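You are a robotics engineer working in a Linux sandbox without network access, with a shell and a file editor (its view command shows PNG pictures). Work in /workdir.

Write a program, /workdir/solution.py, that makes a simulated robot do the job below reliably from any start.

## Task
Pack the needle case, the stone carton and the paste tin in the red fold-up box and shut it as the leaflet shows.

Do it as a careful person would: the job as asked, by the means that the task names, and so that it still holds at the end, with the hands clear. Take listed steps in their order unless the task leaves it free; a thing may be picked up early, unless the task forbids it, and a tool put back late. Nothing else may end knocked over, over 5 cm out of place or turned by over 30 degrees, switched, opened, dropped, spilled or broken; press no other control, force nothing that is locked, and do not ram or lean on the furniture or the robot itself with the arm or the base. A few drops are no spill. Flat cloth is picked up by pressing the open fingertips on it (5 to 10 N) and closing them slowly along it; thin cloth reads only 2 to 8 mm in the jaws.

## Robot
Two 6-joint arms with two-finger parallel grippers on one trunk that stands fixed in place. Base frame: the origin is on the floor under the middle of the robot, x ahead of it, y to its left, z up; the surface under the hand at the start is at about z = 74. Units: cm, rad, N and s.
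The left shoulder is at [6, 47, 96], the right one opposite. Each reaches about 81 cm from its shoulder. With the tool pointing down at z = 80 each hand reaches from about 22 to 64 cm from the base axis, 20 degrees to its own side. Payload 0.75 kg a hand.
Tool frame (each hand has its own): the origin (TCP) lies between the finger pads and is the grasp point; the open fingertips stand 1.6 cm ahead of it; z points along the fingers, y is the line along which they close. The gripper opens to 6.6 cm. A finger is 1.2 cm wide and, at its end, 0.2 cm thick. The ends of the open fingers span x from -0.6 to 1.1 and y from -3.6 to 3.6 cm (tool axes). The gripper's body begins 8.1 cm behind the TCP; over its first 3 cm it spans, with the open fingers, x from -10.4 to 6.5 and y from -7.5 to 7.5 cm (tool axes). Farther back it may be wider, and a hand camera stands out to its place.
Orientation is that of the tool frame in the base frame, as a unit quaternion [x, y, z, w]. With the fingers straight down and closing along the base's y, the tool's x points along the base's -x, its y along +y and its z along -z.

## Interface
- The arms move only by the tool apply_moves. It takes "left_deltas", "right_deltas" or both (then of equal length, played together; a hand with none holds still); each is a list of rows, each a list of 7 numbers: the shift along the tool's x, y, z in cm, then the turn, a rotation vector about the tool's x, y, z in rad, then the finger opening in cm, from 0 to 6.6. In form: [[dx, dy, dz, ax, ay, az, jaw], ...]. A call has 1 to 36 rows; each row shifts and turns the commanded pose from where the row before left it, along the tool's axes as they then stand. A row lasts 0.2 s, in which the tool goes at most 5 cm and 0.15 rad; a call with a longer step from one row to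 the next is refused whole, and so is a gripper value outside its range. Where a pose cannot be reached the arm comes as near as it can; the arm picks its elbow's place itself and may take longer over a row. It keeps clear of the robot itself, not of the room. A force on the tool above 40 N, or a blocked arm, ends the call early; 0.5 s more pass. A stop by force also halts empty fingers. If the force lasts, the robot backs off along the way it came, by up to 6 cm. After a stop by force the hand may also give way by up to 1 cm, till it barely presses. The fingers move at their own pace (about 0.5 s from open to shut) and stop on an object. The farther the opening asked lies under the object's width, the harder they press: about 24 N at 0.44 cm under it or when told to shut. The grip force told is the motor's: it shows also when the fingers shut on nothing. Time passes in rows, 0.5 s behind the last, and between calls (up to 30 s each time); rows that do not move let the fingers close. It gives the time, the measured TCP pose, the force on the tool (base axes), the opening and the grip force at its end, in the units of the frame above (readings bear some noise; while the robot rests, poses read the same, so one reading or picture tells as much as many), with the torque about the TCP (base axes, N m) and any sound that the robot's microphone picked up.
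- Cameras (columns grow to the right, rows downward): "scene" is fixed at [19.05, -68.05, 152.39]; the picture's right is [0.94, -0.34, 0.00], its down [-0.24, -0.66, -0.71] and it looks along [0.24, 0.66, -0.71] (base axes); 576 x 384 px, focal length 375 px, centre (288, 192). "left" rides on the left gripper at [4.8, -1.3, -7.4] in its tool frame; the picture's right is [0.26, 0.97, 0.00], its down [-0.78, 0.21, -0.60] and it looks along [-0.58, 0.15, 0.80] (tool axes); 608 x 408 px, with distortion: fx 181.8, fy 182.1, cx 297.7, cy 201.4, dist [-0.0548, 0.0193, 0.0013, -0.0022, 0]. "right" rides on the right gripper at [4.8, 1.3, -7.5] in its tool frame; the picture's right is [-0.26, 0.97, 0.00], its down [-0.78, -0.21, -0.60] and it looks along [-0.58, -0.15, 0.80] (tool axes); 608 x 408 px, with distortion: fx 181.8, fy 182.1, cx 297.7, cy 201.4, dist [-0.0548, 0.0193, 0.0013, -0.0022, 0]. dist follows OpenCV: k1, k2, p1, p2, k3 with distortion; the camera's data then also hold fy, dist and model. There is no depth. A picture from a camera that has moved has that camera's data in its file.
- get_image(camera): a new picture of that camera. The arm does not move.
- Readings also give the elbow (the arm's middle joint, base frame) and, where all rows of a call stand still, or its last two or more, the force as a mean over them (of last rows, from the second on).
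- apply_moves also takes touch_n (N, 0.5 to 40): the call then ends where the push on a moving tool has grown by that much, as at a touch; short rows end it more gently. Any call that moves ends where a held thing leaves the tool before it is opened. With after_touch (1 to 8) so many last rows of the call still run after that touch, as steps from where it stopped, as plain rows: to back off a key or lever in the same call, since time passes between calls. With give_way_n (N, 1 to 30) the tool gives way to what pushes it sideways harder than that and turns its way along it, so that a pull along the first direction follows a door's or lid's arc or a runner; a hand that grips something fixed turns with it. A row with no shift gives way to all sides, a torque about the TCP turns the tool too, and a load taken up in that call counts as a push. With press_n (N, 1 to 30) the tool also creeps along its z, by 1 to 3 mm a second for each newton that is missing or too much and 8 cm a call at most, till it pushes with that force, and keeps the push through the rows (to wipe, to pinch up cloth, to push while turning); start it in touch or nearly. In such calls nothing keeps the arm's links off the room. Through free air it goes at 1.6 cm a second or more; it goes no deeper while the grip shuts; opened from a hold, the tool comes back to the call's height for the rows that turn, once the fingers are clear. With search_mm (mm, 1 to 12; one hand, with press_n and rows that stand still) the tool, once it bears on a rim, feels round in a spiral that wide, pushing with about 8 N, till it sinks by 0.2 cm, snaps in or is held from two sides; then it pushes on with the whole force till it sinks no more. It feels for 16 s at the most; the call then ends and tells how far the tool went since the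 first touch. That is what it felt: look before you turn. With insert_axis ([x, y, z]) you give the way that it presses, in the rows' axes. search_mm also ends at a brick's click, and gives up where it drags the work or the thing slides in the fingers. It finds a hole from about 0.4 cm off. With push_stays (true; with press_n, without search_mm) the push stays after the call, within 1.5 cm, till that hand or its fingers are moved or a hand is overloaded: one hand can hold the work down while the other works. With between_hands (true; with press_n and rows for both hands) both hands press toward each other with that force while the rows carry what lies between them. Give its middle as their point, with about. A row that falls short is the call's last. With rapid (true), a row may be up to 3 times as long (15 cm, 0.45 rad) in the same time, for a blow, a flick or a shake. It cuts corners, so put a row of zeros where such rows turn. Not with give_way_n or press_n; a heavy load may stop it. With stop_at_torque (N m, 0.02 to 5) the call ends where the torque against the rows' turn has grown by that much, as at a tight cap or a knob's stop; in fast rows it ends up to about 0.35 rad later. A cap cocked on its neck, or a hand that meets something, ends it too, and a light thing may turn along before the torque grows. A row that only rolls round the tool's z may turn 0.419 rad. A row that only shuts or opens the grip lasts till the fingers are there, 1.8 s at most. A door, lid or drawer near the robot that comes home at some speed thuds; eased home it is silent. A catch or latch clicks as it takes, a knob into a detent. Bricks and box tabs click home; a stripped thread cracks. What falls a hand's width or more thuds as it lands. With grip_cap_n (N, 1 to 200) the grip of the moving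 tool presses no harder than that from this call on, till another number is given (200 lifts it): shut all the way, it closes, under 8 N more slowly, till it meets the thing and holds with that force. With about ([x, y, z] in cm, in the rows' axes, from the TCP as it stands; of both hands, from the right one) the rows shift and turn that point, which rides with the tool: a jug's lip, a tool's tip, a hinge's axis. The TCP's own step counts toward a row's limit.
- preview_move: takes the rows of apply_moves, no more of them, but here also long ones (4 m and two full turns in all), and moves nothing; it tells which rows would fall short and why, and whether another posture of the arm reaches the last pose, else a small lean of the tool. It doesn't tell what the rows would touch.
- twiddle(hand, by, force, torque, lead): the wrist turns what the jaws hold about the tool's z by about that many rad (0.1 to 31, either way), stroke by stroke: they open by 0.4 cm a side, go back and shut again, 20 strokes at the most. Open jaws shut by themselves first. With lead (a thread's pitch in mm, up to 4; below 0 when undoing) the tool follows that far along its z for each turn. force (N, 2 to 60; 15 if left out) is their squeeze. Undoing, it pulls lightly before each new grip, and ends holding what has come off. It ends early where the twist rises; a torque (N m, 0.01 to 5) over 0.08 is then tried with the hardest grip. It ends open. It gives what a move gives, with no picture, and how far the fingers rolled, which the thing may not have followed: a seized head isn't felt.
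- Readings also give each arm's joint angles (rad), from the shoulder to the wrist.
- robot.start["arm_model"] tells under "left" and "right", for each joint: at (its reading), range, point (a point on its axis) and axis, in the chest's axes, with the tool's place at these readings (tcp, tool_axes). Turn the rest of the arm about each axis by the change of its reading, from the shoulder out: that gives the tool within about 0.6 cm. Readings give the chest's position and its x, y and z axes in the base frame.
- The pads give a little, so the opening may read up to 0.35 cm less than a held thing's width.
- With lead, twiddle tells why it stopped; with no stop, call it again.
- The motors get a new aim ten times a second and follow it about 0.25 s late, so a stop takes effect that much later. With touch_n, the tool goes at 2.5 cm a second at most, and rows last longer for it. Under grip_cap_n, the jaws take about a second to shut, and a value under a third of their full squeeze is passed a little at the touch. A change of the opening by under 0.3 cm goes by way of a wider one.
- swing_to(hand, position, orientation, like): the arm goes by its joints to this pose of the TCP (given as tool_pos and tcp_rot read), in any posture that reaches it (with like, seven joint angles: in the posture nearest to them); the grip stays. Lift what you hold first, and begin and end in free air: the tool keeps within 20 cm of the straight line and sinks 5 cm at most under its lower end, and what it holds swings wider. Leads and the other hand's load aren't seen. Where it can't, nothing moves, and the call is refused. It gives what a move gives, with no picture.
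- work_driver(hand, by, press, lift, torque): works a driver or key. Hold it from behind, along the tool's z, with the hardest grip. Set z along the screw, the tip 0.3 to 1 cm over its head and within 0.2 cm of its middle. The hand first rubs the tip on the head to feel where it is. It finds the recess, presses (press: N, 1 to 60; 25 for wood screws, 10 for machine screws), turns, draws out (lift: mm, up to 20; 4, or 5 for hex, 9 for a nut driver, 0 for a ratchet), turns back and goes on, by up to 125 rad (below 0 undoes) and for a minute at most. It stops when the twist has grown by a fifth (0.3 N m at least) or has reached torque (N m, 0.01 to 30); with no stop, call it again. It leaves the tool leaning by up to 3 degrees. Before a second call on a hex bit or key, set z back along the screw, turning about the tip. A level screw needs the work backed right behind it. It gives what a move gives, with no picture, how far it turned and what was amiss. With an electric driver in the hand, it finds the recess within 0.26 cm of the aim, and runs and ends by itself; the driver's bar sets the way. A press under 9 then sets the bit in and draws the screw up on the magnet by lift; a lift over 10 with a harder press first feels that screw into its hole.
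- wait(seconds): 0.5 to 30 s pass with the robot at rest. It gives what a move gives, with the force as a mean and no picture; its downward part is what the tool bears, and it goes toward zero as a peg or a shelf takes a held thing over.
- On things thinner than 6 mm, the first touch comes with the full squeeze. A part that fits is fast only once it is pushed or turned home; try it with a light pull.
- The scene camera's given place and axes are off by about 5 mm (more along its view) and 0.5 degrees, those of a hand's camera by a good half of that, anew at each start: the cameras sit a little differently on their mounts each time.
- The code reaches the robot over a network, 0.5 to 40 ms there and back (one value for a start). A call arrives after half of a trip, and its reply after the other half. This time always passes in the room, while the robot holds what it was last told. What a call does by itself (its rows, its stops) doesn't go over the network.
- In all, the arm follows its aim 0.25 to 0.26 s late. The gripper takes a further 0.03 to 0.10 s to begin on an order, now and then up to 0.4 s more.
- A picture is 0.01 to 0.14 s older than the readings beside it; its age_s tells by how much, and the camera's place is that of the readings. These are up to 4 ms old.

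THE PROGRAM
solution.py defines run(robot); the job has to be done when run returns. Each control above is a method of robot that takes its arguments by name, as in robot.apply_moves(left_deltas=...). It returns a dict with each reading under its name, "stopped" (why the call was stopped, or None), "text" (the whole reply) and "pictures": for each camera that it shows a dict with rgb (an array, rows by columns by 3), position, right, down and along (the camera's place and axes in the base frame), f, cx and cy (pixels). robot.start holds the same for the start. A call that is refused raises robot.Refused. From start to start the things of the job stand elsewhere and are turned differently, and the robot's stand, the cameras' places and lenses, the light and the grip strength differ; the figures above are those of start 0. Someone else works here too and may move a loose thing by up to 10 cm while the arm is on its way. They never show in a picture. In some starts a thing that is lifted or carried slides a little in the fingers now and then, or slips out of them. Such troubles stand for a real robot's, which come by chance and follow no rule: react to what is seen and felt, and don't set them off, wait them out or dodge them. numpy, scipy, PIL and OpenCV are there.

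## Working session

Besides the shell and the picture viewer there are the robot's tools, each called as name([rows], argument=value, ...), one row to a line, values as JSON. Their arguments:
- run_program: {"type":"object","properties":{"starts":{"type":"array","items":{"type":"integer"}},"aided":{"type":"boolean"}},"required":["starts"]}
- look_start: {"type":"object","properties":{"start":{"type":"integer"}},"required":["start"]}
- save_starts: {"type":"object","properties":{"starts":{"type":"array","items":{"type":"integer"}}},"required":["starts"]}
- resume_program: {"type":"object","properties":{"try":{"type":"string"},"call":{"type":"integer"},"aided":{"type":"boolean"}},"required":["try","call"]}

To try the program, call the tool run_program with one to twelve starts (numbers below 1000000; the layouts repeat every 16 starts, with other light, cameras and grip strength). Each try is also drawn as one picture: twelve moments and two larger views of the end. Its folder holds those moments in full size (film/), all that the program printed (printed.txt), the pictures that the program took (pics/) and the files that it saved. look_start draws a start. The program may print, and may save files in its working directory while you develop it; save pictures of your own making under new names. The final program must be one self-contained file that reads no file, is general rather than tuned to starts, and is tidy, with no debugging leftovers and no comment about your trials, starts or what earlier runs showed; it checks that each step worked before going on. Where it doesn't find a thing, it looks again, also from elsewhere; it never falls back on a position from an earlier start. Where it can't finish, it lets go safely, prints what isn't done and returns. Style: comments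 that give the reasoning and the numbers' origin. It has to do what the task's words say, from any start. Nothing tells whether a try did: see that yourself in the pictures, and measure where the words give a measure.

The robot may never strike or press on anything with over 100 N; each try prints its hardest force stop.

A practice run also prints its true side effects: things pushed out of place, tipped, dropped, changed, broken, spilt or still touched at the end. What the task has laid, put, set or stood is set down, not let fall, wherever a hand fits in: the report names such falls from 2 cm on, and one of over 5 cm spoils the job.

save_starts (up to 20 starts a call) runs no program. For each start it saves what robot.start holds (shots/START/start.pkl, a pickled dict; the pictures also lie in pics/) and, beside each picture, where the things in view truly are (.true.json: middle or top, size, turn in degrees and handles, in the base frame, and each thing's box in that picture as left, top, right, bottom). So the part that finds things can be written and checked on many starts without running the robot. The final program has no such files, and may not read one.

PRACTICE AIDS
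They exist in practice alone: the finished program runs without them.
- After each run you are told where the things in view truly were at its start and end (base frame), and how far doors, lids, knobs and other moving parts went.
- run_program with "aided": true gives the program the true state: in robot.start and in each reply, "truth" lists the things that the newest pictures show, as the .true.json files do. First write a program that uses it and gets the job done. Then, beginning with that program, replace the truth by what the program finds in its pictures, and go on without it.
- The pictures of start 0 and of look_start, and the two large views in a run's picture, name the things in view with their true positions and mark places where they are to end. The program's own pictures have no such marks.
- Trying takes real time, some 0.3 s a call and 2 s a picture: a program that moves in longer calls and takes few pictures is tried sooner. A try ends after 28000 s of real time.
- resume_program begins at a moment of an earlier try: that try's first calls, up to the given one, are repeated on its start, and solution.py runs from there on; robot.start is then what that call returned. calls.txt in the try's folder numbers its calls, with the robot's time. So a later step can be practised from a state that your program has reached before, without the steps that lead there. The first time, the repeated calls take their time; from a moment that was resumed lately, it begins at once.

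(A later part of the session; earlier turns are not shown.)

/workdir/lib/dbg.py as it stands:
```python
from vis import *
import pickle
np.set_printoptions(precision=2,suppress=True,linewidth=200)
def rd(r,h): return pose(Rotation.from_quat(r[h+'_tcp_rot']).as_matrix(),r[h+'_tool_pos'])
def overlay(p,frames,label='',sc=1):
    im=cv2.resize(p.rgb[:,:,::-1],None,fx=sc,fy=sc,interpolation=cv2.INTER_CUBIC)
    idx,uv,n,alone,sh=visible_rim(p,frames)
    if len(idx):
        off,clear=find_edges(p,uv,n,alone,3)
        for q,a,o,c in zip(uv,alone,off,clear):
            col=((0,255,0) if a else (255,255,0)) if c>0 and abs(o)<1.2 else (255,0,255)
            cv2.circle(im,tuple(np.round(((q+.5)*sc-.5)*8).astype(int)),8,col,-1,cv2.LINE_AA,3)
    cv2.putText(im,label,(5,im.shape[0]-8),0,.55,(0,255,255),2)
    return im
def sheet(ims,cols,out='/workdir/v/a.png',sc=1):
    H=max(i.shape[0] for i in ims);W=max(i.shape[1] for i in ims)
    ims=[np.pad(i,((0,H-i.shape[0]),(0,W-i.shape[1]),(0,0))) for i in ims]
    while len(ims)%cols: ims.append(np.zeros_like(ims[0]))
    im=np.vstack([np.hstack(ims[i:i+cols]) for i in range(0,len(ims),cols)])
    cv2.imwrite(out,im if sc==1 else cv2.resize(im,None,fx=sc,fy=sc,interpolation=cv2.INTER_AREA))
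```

```bash
cd /workdir; cat lib/fold.py; cat lib/dev.py
```

```text
from calib import *
import dev

NO_PUSH = np.zeros(3)
FLAP_LENGTH = {"side": 4.83, "inner": 4.65, "wing": 4.07, "flap": 3.85}


def raised(T, height):
    return pose(T[:3, :3], T[:3, 3] + UP * height)


def sin(degrees):
    return np.sin(np.radians(degrees))


def cos(degrees):
    return np.cos(np.radians(degrees))


def tan(degrees):
    return np.tan(np.radians(degrees))


def crease_frame(box, name, along, inward=False):
    """Frame on the table under a crease: x out across the flat panel, y along the crease, z up."""
    _, point, axis, _ = PANELS[name]
    out = np.cross(UP, axis) * (-1 if inward else 1)
    origin = point * [1, 1, 0] + along * np.abs(axis)
    return box.frame @ pose(np.column_stack([out, np.cross(UP, out), UP]), origin)


class Stance:
    """A hand at a crease: jaws across it, camera to the shoulder, tilted along it as far as the reach needs."""

    def __init__(self, arm, C, spots, lean=6, tilts=(0, 8, 16, 24, 32, 40)):
        self.arm, self.C = arm, C
        self.outer = 1 if np.cross(C[:3, 0], -UP) @ (arm.kin.shoulder - C[:3, 3]) > 0 else -1
        self.away = np.sign(C[:3, 1] @ (C[:3, 3] - arm.kin.shoulder))
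        self.lean = lean
        for self.tilt in tilts:
            if min(arm.margin(self.at(*spot)) for spot in spots) > 0.1:
                break

    def at(self, x, z, lean=None, jaw=OPEN, finger=1):
        """Pose with the lowest corner of the outer (or inner, -1) finger's pad at (x, z)."""
        lean = self.lean if lean is None else lean
        R = about(vec(0, 1, 0), lean) @ tool_axes(vec(0, self.away * sin(self.tilt), -cos(self.tilt)), vec(self.outer, 0, 0))
        R = self.C[:3, :3] @ R
        point = carry(self.C, (x, 0, z)) + UP * 0.52 * abs(R[2, 0])
        return with_tip(R, point, self.outer * finger, jaw)

    def tip(self, finger=1):
        return carry(inverse(self.C) @ self.arm.actual, TIP + vec(0, self.outer * finger * self.arm.width / 2, 0))


def holding_pose(arm, box, point, tilt=32):
    """Shut fingers on a flat panel, tilted along the box's length so that the hand keeps to its own side."""
    away = box.way(0, 1, 0) * np.sign(box.way(0, 1, 0) @ (box.at(*point) - arm.kin.shoulder))
    R = tool_axes(-UP + away * tan(tilt), np.cross(UP, away))
    # Tilted, the fingertips bear on their rear corners, which lie lower than their middles.
    return with_tip(R, box.at(*point) + UP * (CARD + 0.52 * sin(tilt)))


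def press(robot, arm, T, force=14, against=NO_PUSH):
    robot.move(arm, raised(T, 1), speed=8)
    robot.move(arm, raised(T, 0.15), (raised(T, 0.15), arm.jaw, -UP * force),
               (raised(T, 0.15), arm.jaw, against - UP * force), speed=4)


def lift(robot, arm, height=7):
    robot.move(arm, (arm.goal, arm.jaw, NO_PUSH), raised(arm.goal, 0.7), raised(arm.goal, 1.5), raised(arm.goal, height))


def hold_down(robot, arm, box, point, force=20, against=NO_PUSH, height=8, **how):
    T = holding_pose(arm, box, point, **how)
    arm.jaw = 0.0
    robot.travel({arm: raised(T, height)})
    press(robot, arm, T, force, against)


def report(stance, label):
    arm = stance.arm
    print("  ", label, stance.tip(), arm.width, stance.C[:3, :3].T @ arm.force)


def heave(robot, arm, C, reach, angle, push=12, tilts=(16, 24, 32, 40)):
    """Lift a flat edge by friction and swing it about the line C."""
    out = C[:3, 0]
    s = Stance(arm, C, [(reach + 1, 0), (reach * cos(angle), reach * sin(angle))], tilts=tilts)
    print("tilt", s.tilt)
    arm.jaw = OPEN
    robot.travel({arm: s.at(reach + 0.8, 7)})
    robot.move(arm, s.at(reach + 0.8, 1.0))
    robot.move(arm, s.at(reach + 0.7, 0.15), s.at(reach, 0.15), (s.at(reach, 0.15), OPEN, -3 * out), speed=3); report(s, "edge")
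    robot.move(arm, (s.at(reach, 0), OPEN, -4 * out - 6 * UP), speed=3); report(s, "down")
    way = [(s.at(reach, 0), OPEN, -push * out - 3 * UP), (s.at(reach, 0), OPEN, -push * out)]
    arc = [(s.at(reach * cos(a), reach * sin(a)), OPEN, -push * (out * cos(a) + UP * sin(a)) * np.interp(a, [20, 45], [1, 0.75])
            + min(1.5, a / 8) * (UP * cos(a) - out * sin(a))) for a in np.linspace(0, angle, 13)[1:]]
    robot.move(arm, *way, *arc, speed=6); report(s, "top")
    robot.note(robot.link.wait(seconds=3))
    dev.snap(robot, "top", "scene")
    back = [(T, OPEN, f * 0.5) for T, _, f in arc[-2:4:-1]]
    a = angle * 0.45
    robot.move(arm, *back, (s.at(reach * cos(a), reach * sin(a)), OPEN, NO_PUSH), s.at(reach * cos(a) + 1.5, reach * sin(a) + 3), speed=8)


def sweep(robot, arm, C, length, first, final, push=9, hold=10, tilts=(30, 38), lean=6, strength=5):
    """Fold a panel that already stands `first` degrees off the table over to `final`."""
    out = C[:3, 0]
    s = Stance(arm, C, [(length + 1, 0), (0, length), (length * cos(final), 2)], lean, tilts)
    print("tilt", s.tilt)

    def corner(a):
        return length * cos(a) + 0.15 * sin(a), length * sin(a) + 0.15 * (1 - cos(a))
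    x, z = corner(first)
    depth = min(z - 0.15, 1.2)
    arm.jaw = OPEN
    robot.travel({arm: s.at(x + 0.8, 7)})
    robot.move(arm, s.at(x + 0.8, 1.5))
    robot.move(arm, s.at(x + 0.7, z - depth), s.at(x, z - depth), (s.at(x, z - depth), OPEN, -0.6 * push * out), speed=3); report(s, "edge")
    way = []
    for a in np.linspace(first, final, 22)[1:]:
        d = np.interp(a, [45, 85], [depth, 1.2])
        x, z = corner(a)
        if a < 85:
            x, z = x - d * sin(s.lean), z - d
        else:
            x, z = x - d * cos(a), z - d * sin(a)
        tangent = UP * cos(a) - out * sin(a)
        force = strength * tangent - np.interp(a, [30, 70], [0.8 * push, 0]) * (out * cos(a) + UP * sin(a))
        force *= np.interp(a, [first, first + 12], [0.7, 1])
        jaw = float(np.interp(a, [50, 100], [OPEN, 3.2]))
        way.append((s.at(x, z, jaw=jaw), jaw, force))
    robot.move(arm, *way, speed=5); report(s, "over")
    robot.note(robot.link.wait(seconds=hold))
    dev.snap(robot, "held", arm.name)
    robot.move(arm, *[(T, jaw, NO_PUSH) for T, jaw, _ in way[:9:-2]], (s.at(2.5, length + 2), OPEN), speed=8)


def fold_ear(robot, arm, box, name, final=142, radius=3.3, depth=1.5, hold=6):
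    """Straddle an ear from above and twist it in."""
    s, end = (1 if name.endswith("+") else -1), (-1 if name.startswith("front") else 1)
    side = "side" + name[-1]

    def at(angle, tilt, sense, lean_side=None):
        T = box.frame @ panel_poses({side: 85, name: angle})[name]
        edge, inward = carry(T, (13.8 * s, end * (EAR_Y + radius), CARD / 2)), T[:3, 2]
        home = unit((arm.kin.shoulder - edge) * [1, 1, 0])
        home -= inward * max(home @ inward, -np.interp(angle, [40, 80], [0, 0.7]))
        R = tool_axes(-s * T[:3, 0] - home * tan(tilt), sense * inward)
        return with_tip(R, edge + R[:, 2] * depth)

    def room(tilt, sense):
        poses = [at(a, tilt, sense) for a in np.linspace(0, final, 8)]
        rolls = [arm.kin.solve(T) for T in poses]
        if any(q is None for q in rolls) or np.abs(np.diff(rolls, axis=0)).max() > 1.5:
            return -1
        return min(arm.margin(T) for T in poses + [raised(poses[0], 4)])
    for tilt in (0, 8, 14, 20, 26):
        sense = max((1, -1), key=lambda sense: (min(room(tilt, sense), 0.12), at(70, tilt, sense)[:3, 0] @ box.way(0, end, 0) * -1))
        if room(tilt, sense) > 0.11:
            break
    print("tilt", tilt, sense, room(tilt, sense))
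    arm.jaw = 3.0
    first = box.angles[name]
    robot.travel({arm: raised(at(first, tilt, sense), 4)})
    look(robot, box, [arm], {side: 5}); print(box.place, box.angles[side])
    T = at(first, tilt, sense)
    way = [(at(a, tilt, sense), 0.45 if a < 45 else 0.85) for a in np.linspace(first, final, 15)]
    robot.move(arm, T, (T, 0.45), T, *way, speed=7)
    robot.note(robot.link.wait(seconds=hold))
    dev.snap(robot, name, arm.name)
    box.angles[name] = rest = 0.56 * final
    T = at(rest, tilt, sense)
    robot.move(arm, *[at(a, tilt, sense) for a in np.linspace(final, rest, 6)], (T, 2.5), raised(T, 4))


def squeeze_ear(robot, arm, box, name, shut=2.0, hold=8):
    """With one finger outside the side wall, push the ear on with the other and press it to the wall."""
    s, end = (1 if name.endswith("+") else -1), (-1 if name.startswith("front") else 1)
    side = "side" + name[-1]

    def at(y, jaw, clear=0.15, tilt=16):
        T = box.frame @ panel_poses({side: 85})[side]
        away = box.way(0, -end, 0)
        R = tool_axes(-s * T[:3, 0] + away * tan(tilt), np.cross(UP, away))
        return with_tip(R, carry(T, (11.5 * s, end * (EAR_Y + y), jaw / 2 - clear))), jaw
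    arm.jaw = 5.3
    robot.travel({arm: raised(at(5, 5.3, 1.4)[0], 4.5)})
    robot.move(arm, at(5, 5.3, 1.4), at(-3, 5.3, 1.4), *[at(-3, jaw) for jaw in np.linspace(4.0, shut, 4)], speed=7)
    robot.note(robot.link.wait(seconds=hold))
    dev.snap(robot, name, arm.name)
    robot.move(arm, at(-3, 4.0), at(-3, 5.3, 1.4), at(1, 5.3, 1.4), raised(at(1, 5.3, 1.4)[0], 4.5))
    box.angles[name] = 92


def strip_point(front, top, inner, r, face=0.0):
    """(x, z) in the front crease's frame of a point r cm along the inner wall (negative: on the front wall)."""
    poses = panel_poses({"front": front, "top": top, "inner": inner})
    _, y, z = carry(poses["inner"], (0, INNER_Y - r, face))
    return vec(-y - WALL_Y, z)


def pull_front(robot, arm, box, along=0.0, angle=42):
    C = crease_frame(box, "front", along)
    s = Stance(arm, C, [(5, 3)], tilts=(0,))
    top, inner = box.angles["top"], box.angles["inner"]

    def at(a):
        # The inner wall leans in by 12 degrees at most, to keep the hand off the other one.
        less = max(0, a + top + inner - 102)
        return s.at(*strip_point(a, top - less, inner, 2.4, CARD / 2), 90 - (a + top + inner - less), 0.0)
    arm.jaw = 4.0
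    robot.travel({arm: raised(at(0), 4.5)})
    robot.move(arm, at(0), (at(0), 0.0), at(0), *[(at(a), 0.0, 5 * (UP * cos(a) - C[:3, 0] * sin(a)) * min(1, a / 15)) for a in np.linspace(0, angle, 8)], speed=5)
    robot.note(robot.link.wait(seconds=3)); report(s, "pulled"); dev.snap(robot, "pulled", arm.name)
    T = at(angle / 2)
    robot.move(arm, (T, 0.0, NO_PUSH), (T, 4.0), T, raised(T, 4.5), speed=5)
    box.angles["front"] = angle / 2


def roll_front(robot, arm, box, along=0.0):
    """Push the front wall up with the outer finger, bring the inner one down on the inner wall and squeeze."""
    C = crease_frame(box, "front", along)
    s = Stance(arm, C, [(5, 1), (0, 3)], tilts=(0,))
    out, first = C[:3, 0], box.angles["front"]

    def wall(a, r):
        return r * cos(a) + 0.15 * sin(a), 0.15 + r * sin(a) - 0.15 * cos(a)
    x, z = wall(first, 4.9)
    arm.jaw = OPEN
    robot.travel({arm: s.at(x + 1.5, z + 7, 20)})
    robot.move(arm, s.at(x + 1.2, 0.6, 25), speed=6)
    way = []
    for a in np.linspace(first, 93, 12):
        lean = np.interp(a, [first, 70], [25, 45])
        x, z = wall(a, 4.9)
        if a + lean < 90:
            x, z = x - 1.2 * sin(lean), z - 1.2 * cos(lean)
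        else:
            x, z = wall(a, 3.7)
        way.append((s.at(x, max(z, 0.5), lean), OPEN, 5 * (UP * cos(a) - out * sin(a)) - 2 * out * cos(a)))
    robot.move(arm, *way, speed=5); report(s, "up"); dev.snap(robot, "up", arm.name)
    way = []
    for lean, jaw, z in ((40, 5.8, 3.8), (30, 5.0, 3.6), (20, 4.4, 3.2), (12, 4.0, 2.6), (6, 3.6, 2.0), (3, 2.8, 1.6), (0, 2.0, 1.3)):
        way.append((s.at(0.0, z, lean, jaw), jaw, -4 * out - UP * np.interp(lean, [3, 12, 20, 40], [0, 3, 3, 0])))
    for part, label in ((way[:3], "a"), (way[3:5], "b"), (way[5:], "c")):
        robot.move(arm, *part, speed=4); report(s, label); dev.snap(robot, label, arm.name)
    T = s.at(0.15, 1.2, 0, 1.0)
    robot.move(arm, (T, 1.3, NO_PUSH), (T, 0.5), T, T, T, speed=4); report(s, "home"); dev.snap(robot, "home", arm.name)
    robot.move(arm, (T, 3.0), T, T, raised(T, 6))
    box.angles.update(front=90, top=90, inner=90)


def drag(robot, arm, box, place, point=(0, 0, 0), tilt=25):
    hold_down(robot, arm, box, point, 14, height=9, tilt=tilt)
    grasp = inverse(box.frame) @ arm.goal
    way = [lying(*(box.place + s * (place - box.place))) @ grasp for s in np.linspace(0.1, 1, 10)]
    pull = 5 * unit(way[-1][:3, 3] - arm.goal[:3, 3])
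    robot.move(arm, *[(T, 0.0, pull - 14 * UP) for T in way], speed=5)
    lift(robot, arm, 9)
    box.place = np.array(place, float)
    look(robot, box, [arm])
"""Development harness: counts calls, logs, checkpoints, truth."""
import pickle, os, glob, time, copy
from dbg import *
SHORT={'right side':'side+','left side':'side-','right back ear':'back ear+','left back ear':'back ear-','right front ear':'front ear+','left front ear':'front ear-','back wall':'back','front wall':'front','wall top':'top','inner wall':'inner','lid':'lid','lid flap':'flap','right lid wing':'wing+','left lid wing':'wing-'}
class Link:
    def __init__(s,r,n=0):
        s.r=r; s.start=r.start; s.Refused=r.Refused; s.n=n; s.log=[]; s.angles={}; s.box=None; s.things={}; s.robot=None; s.t=r.start.get('t',0); s.pics=[]; s.take(r.start)
    def take(s,rep):
        s.fresh=set()
        for t in rep.get('truth',[]) or []:
            n=t['name']
            if n=='red fold-up box': s.box=t
            elif n[16:] in SHORT: s.angles[SHORT[n[16:]]]=t['now']; s.fresh.add(SHORT[n[16:]])
            else: s.things[n]=t
    def __getattr__(s,name):
        if name.startswith('__') or name=='r': raise AttributeError(name)
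        f=getattr(s.r,name)
        def call(**kw):
            s.n+=1
            rep=f(**kw); s.take(rep); s.t=rep.get('t',s.t); s.last=rep
            if name=='get_image': s.pics.append((s.n,kw['camera'],rep['pictures'][kw['camera']]))
            if s.robot is not None and 't' in rep:
                s.log.append(dict(n=s.n,name=name,kw=kw,text=rep['text'],stopped=rep['stopped'],arms={a.name:dict(aim=a.aim.copy(),goal=a.goal.copy(),heading=a.heading.copy(),bias=a.bias.copy(),offsets=a.offsets.copy(),q=np.delete(rep[a.name+'_joint angles'],2),F=rep.get(a.name+'_mean force',rep[a.name+'_wrist_force'])) for a in s.robot.arms}))
                extra=[l for l in rep['text'].split('\n') if not l.startswith(('left_','right_','t:','chest','left joints','right joints','stops so far'))]
                if extra: print('   [%d t=%.1f]'%(s.n,s.t),extra)
            return rep
        return call
    def truth(s,label=''):
        if s.box is None: return
        old=getattr(s,'shown',{}) if 'shown' in s.__dict__ else {}; s.shown=dict(s.angles)
        print('  TRUE',label,'#%d t=%.0f'%(s.n,s.t),s.box['centre'],s.box['yaw'],'tilt',s.box['tilt'],{k:(v if k in s.fresh else '(%g)'%v) for k,v in sorted(s.angles.items()) if abs(v-old.get(k,0))>=.8})
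def save(link,name,state):
    rb=link.robot; rb.link=None
    pickle.dump((link.n,link.t,state,link.angles),open(f'ck_{name}.pkl','wb')); rb.link=link
    print('CHECKPOINT',name,'call',link.n,'t',link.t)
def load(r,path):
    n,t,state,angles=pickle.load(open('/workdir/runs/'+path,'rb'))
    link=Link(r,n); link.angles={**angles,**link.angles}
    return link,state
def dump(link):
    pickle.dump(link.log,open('log.pkl','wb'))
def tip(arm,B,finger=0):
    from arm import TIP
    return carry(inverse(B)@arm.actual,TIP+vec(0,finger*arm.width/2,0))
def snap(robot,label,*cams):
    link=robot.link; fresh=set()
    for c in cams:
        p=link.get_image(camera=c)['pictures'][c]; fresh|=link.fresh
        im=p['rgb'][:,:,::-1].copy()
        if c!='scene': im=im[::-1,::-1].copy()
        cv2.putText(im,label,(5,20),0,.6,(0,255,0),2); SNAPS.append(im)
    link.fresh=fresh; link.truth(label)
SNAPS=[]
def finish(link,cols=4,sc=.75):
    if SNAPS: sheet(SNAPS,cols,'/workdir/v/a.png',sc)
    dump(link)

def runner(path,cols=4,sc=.55):
    def deco(f):
        def run(r):
            link,(robot,box)=load(r,path); robot.link=link; link.robot=robot
            try: f(link,robot,box,*robot.arms)
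            finally: finish(link,cols,sc)
        return run
    return deco
```

```bash
cd /workdir; cat lib/arm.py; cat lib/kin.py; cat lib/clear.py
```

```text
from vis import *

OPEN = 6.6
TIP = vec(0.38, 0.0, 1.6)       # middle of the fingertips' end in the tool frame


STIFFNESS = vec(250, 250, 300, 70, 80, 20)       # N m per rad of each joint


class Stuck(Exception):
    """A step cannot be done; the text says which."""


class Arm:
    """One arm. `goal` and `actual` are true tool poses; `aim` is the pose that the motors are told."""

    def __init__(self, name, side, readings):
        self.name, self.side, self.kin = name, side, Kinematics(side)
        self.offsets = np.zeros(6)
        axes = np.array([[0.26 * side, 0.966, 0], [-0.776, 0.208 * side, -0.595], [-0.575, 0.154 * side, 0.804]]).T
        u, _, vt = np.linalg.svd(axes)
        self.mount = pose(u @ vt, (4.83, -1.29 * side, -7.44))
        self.jaw = OPEN
        self.bias, self.push = np.zeros(6), np.zeros(3)
        self.read(readings)
        self.start_from_readings()

    def read(self, readings):
        self.joints = np.delete(readings[self.name + "_joint angles"], 2)
        self.width = readings[self.name + "_grip_width"]
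        self.force = np.array(readings.get(self.name + "_mean force", readings[self.name + "_wrist_force"]))

    def start_from_readings(self):
        self.goal = self.actual
        self.heading, self.push = np.zeros(6), np.zeros(3)
        self.lead = self.friction(self.joints, self.heading)
        self.aim = self.kin.forward(self.joints + self.lead)

    @property
    def actual(self):
        return self.kin.forward(self.joints + self.offsets)

    @property
    def camera(self):
        return self.actual @ self.mount

    def motor_joints(self, T):
        q = self.kin.solve(T)
        return None if q is None else q - self.offsets

    def margin(self, T):
        """How far (rad) the nearest joint stays from its end at the true pose T; below 0 if out of reach."""
        q = self.motor_joints(T)
        return -1.0 if q is None else float(min((q - self.kin.LOW).min(), (self.kin.HIGH - q).min(),
                                                q[2] - self.kin.CRANK - 0.12, q[4] - 0.03))

    def friction(self, q, heading):
        """By how much each joint's aim has to lead for the joint to move in the sense `heading`."""
        wrist = self.kin.links(q)[2][3] - self.kin.shoulder
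        r = np.hypot(wrist[0], wrist[1])
        rising = vec(0.22, 0.0, 0.15, 0.3, 0.5, 0.35)
        falling = vec(-0.3, -0.4 - 0.047 * r, -0.4 - 0.012 * r, -0.25, -0.2, -0.4)
        return np.radians((rising + falling) / 2 + heading * (rising - falling) / 2)

    def rows(self, points):
        rows, before = [], self.motor_joints(self.goal)
        for T, jaw, push in points:
            q = self.motor_joints(T)
            if q is None:
                raise Stuck(f"the {self.name} hand cannot reach {np.round(T[:3, 3], 1)}")
            self.heading = np.clip(self.heading + (q - before) / np.radians(0.1), -1, 1)
            J = self.kin.jacobian(q)[:3].T / 100
            self.heading = np.clip(self.heading + (J @ (push - self.push)) / STIFFNESS / np.radians(0.1), -1, 1)
            wanted = self.friction(q, self.heading) + self.bias + J @ push / STIFFNESS
            self.lead = self.lead + np.clip(wanted - self.lead, -0.03, 0.03)
            aim = self.kin.forward(np.clip(q + self.lead, self.kin.LOW + 0.003, self.kin.HIGH - 0.003))
            distance, angle = gap(self.aim, aim)
            aim = blend(self.aim, aim, min(1.0, 4.9 / (distance + 1e-9), 0.148 / (angle + 1e-9)))
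            step = inverse(self.aim) @ aim
            rows.append([float(v) for v in (*step[:3, 3], *turn_vector(step[:3, :3]), jaw)])
            self.aim, self.goal, self.jaw, self.push, before = aim, T, jaw, push, q
        return rows


class Robot:
    def __init__(self, link):
        self.link = link
        self.left, self.right = Arm("left", 1, link.start), Arm("right", -1, link.start)
        self.arms = (self.left, self.right)
        self.heard = ""

    def note(self, reply):
        for arm in self.arms:
            arm.read(reply)
        self.heard += " ".join(line for line in reply["text"].split("\n") if "sound" in line or "heard" in line)
        return reply

    def picture(self, name):
        return Picture(self.link.get_image(camera=name)["pictures"][name])

    def swing(self, arm, T):
        q = arm.motor_joints(T)
        aim = arm.kin.forward(q)
        self.note(self.link.swing_to(hand=arm.name, position=aim[:3, 3].tolist(),
                                     orientation=Rotation.from_matrix(aim[:3, :3]).as_quat().tolist(),
                                     like=np.insert(q, 2, 0).tolist()))
        arm.aim, arm.goal, arm.lead, arm.heading = aim, T, np.zeros(6), np.zeros(6)

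    def follow(self, paths, speed=8.0, **options):
        """Play {arm: [pose or (pose, opening) or (pose, opening, push), ...]} at `speed` cm/s."""
        fine = {arm: [] for arm in paths}
        last = {arm: (arm.goal, arm.jaw, arm.push) for arm in paths}
        for points in zip(*paths.values()):
            points = [p if isinstance(p, tuple) else (p,) for p in points]
            points = {arm: p + last[arm][len(p):] for arm, p in zip(paths, points)}
            n = 1
            for arm in paths:
                distance, angle = gap(last[arm][0], points[arm][0])
                n = max(n, distance / (0.2 * speed), angle / min(0.11, 0.02 * speed),
                        np.linalg.norm(points[arm][2] - last[arm][2]) / 4.0)
            n = int(np.ceil(n - 1e-6))
            for arm in paths:
                (A, _, f), (B, jaw, g) = last[arm], points[arm]
                fine[arm] += [(blend(A, B, s), jaw, f + s * (g - f)) for s in np.arange(1, n + 1) / n]
            last = points
        for i in range(0, len(next(iter(fine.values()))), 36):
            rows = {arm.name + "_deltas": arm.rows(fine[arm][i:i + 36]) for arm in paths}
            reply = self.note(self.link.apply_moves(**rows, **options))
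            if reply["stopped"] or "out of reach" in reply["text"]:
                print("STOP", reply["stopped"], [l for l in reply["text"].split("\n") if "reach" in l])
                for arm in paths:
                    arm.start_from_readings()
                return False
        return True

    def move(self, arm, *points, speed=8.0, **options):
        return self.follow({arm: list(points)}, speed, **options)

    def grip(self, arm, jaw, **options):
        return self.move(arm, (arm.goal, jaw), **options)

    def travel(self, goals, speed=1.0):
        """Go to the poses by the straight way in joint space."""
        ends = {arm: (arm.kin.solve(arm.goal), arm.kin.solve(T)) for arm, T in goals.items()}
        n = int(max(np.abs(b - a).max() for a, b in ends.values()) / 0.05) + 2
        paths = {}
        for arm, (a, b) in ends.items():
            paths[arm] = [arm.kin.forward(a + (b - a) * s) for s in np.linspace(0, 1, n + 1)]
        cost = np.max([[max(gap(p, q)[0] / 3.2, gap(p, q)[1] / 0.1) for p, q in zip(path, path[1:])]
                       for path in paths.values()], axis=0) / speed
        total = np.r_[0, np.cumsum(cost + 1e-6)]
        shares = np.interp(np.linspace(0, total[-1], int(total[-1]) + 2)[1:], total, np.linspace(0, 1, n + 1))
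        return self.follow({arm: [arm.kin.forward(a + (b - a) * s) for s in shares] for arm, (a, b) in ends.items()}, 18.0)


def with_tip(R, point, finger=0, jaw=0.0):
    """Tool pose with the end of a finger's pad (+1, -1; 0 for the middle between them) at `point`."""
    return pose(R, np.asarray(point, float) - R @ (TIP + vec(0, finger * jaw / 2, 0)))
import numpy as np
import cv2
from scipy.spatial.transform import Rotation

TABLE_Z = 74.0
UP = np.array([0.0, 0.0, 1.0])


def vec(*numbers):
    return np.array(numbers, float)


def unit(v):
    v = np.asarray(v, float)
    return v / np.linalg.norm(v)


def turn(rotation_vector):
    return cv2.Rodrigues(np.asarray(rotation_vector, float))[0]


def turn_vector(matrix):
    return Rotation.from_matrix(matrix).as_rotvec()


def about(axis, degrees):
    return turn(unit(axis) * np.radians(degrees))


def pose(rotation=np.eye(3), position=(0, 0, 0)):
    T = np.eye(4)
    T[:3, :3], T[:3, 3] = rotation, position
    return T


def inverse(T):
    return pose(T[:3, :3].T, -T[:3, :3].T @ T[:3, 3])


def carry(T, points):
    return np.asarray(points, float) @ T[:3, :3].T + T[:3, 3]


def hinged(point, axis, degrees):
    R = about(axis, degrees)
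    return pose(R, point - R @ point)


def blend(A, B, share):
    R = A[:3, :3] @ turn(share * turn_vector(A[:3, :3].T @ B[:3, :3]))
    return pose(R, A[:3, 3] + share * (B[:3, 3] - A[:3, 3]))


def gap(A, B):
    """Distance (cm) and angle (rad) between two poses."""
    cosine = (np.trace(A[:3, :3].T @ B[:3, :3]) - 1) / 2
    return np.linalg.norm(A[:3, 3] - B[:3, 3]), np.arccos(np.clip(cosine, -1, 1))


def _rz(a):
    c, s = np.cos(a), np.sin(a)
    return np.array([[c, -s, 0], [s, c, 0], [0, 0, 1.0]])


def _ry(a):
    c, s = np.cos(a), np.sin(a)
    return np.array([[c, 0, s], [0, 1.0, 0], [-s, 0, c]])


class Kinematics:
    UPPER, CRANK, FORE, HAND = 30.59, 0.1959, 30.0, 19.98
    LOW = vec(-3.054, -1.815, 0.035, -3.054, -1.832, -3.054)
    HIGH = vec(3.054, 1.2217, 3.106, 3.054, 2.199, 3.054)

    def __init__(self, side):
        self.side = side            # +1 left, -1 right
        self.shoulder = vec(6.0, 47.0 * side, 96.0)

    def links(self, q):
        s = -self.side
        R1 = _rz(s * q[0])
        elbow = self.shoulder + self.UPPER * (R1 @ _ry(q[1] + self.CRANK))[:, 2]
        R3 = R1 @ _ry(q[1] + q[2])
        wrist = elbow + self.FORE * R3[:, 2]
        R4 = R3 @ _rz(s * q[3])
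        R6 = R4 @ _ry(q[4]) @ _rz(s * q[5])
        axes = np.array([s * UP, R1[:, 1], R1[:, 1], s * R3[:, 2], R4[:, 1], s * R6[:, 2]])
        points = np.array([self.shoulder, self.shoulder, elbow, wrist, wrist, wrist])
        return pose(R6, wrist + self.HAND * R6[:, 2]), axes, points

    def forward(self, q):
        return self.links(q)[0]

    def jacobian(self, q):
        T, axes, points = self.links(q)
        return np.vstack([np.cross(axes, T[:3, 3] - points).T, axes.T])

    def solve(self, T):
        s = -self.side
        w = T[:3, 3] - self.HAND * T[:3, 2] - self.shoulder
        r, d = np.hypot(w[0], w[1]), np.linalg.norm(w)
        if d >= self.UPPER + self.FORE:
            return None
        bend = np.arccos((d * d - self.UPPER ** 2 - self.FORE ** 2) / (2 * self.UPPER * self.FORE))
        lean = np.arctan2(r, w[2]) - np.arctan2(self.FORE * np.sin(bend), self.UPPER + self.FORE * np.cos(bend))
        heading = np.arctan2(w[1], w[0])
        M = (_rz(heading) @ _ry(lean + bend)).T @ T[:3, :3]
        return vec(s * heading, lean - self.CRANK, bend + self.CRANK, s * np.arctan2(M[1, 2], M[0, 2]),
                   np.arccos(np.clip(M[2, 2], -1, 1)), s * np.arctan2(M[2, 1], -M[2, 0]))

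    def margin(self, T):
        q = self.solve(T)
        return -1.0 if q is None else float(min((q - self.LOW).min(), (self.HIGH - q).min()))


def tool_axes(along, jaw):
    """Rotation with z along the fingers and y as near to `jaw` as it can be."""
    z = unit(along)
    x = unit(np.cross(jaw, z))
    return np.column_stack([x, np.cross(z, x), z])
from fold import *
def spheres(arm,T,jaw):
    S=[(0,y,-10,2.8) for y in (-5.3,-2.7,0,2.7,5.3)]+[(-7.8,0,-10.8,3.0),(4.8,-1.3*arm.side,-8.3,2.0),(0,0,-14,3.5),(0,0,-20,4)]
    for s in (-1,1): S+=[(.4,s*(jaw/2+.4),.9,.7),(0,s*(jaw/2+1.1),-1.5,1.5),(0,s*(jaw/2+1.8),-4.5,2.3)]
    S=np.array(S); P=carry(T,S[:,:3]); q=arm.kin.solve(T)
    if q is not None:
        w=arm.kin.links(q)[2]; P=np.vstack([P,[w[3]+(w[2]-w[3])*k for k in (.2,.4,.6,.8)]]); return P,np.r_[S[:,3],[3.2]*4]
    return P,S[:,3]
def clearance(a,A,ja,b,B,jb):
    (P,r),(Q,s)=spheres(a,A,ja),spheres(b,B,jb)
    D=np.linalg.norm(P[:,None]-Q[None],axis=2)-r[:,None]-s[None]
    return round(D.min(),1),tuple(int(i) for i in np.unravel_index(D.argmin(),D.shape))
```

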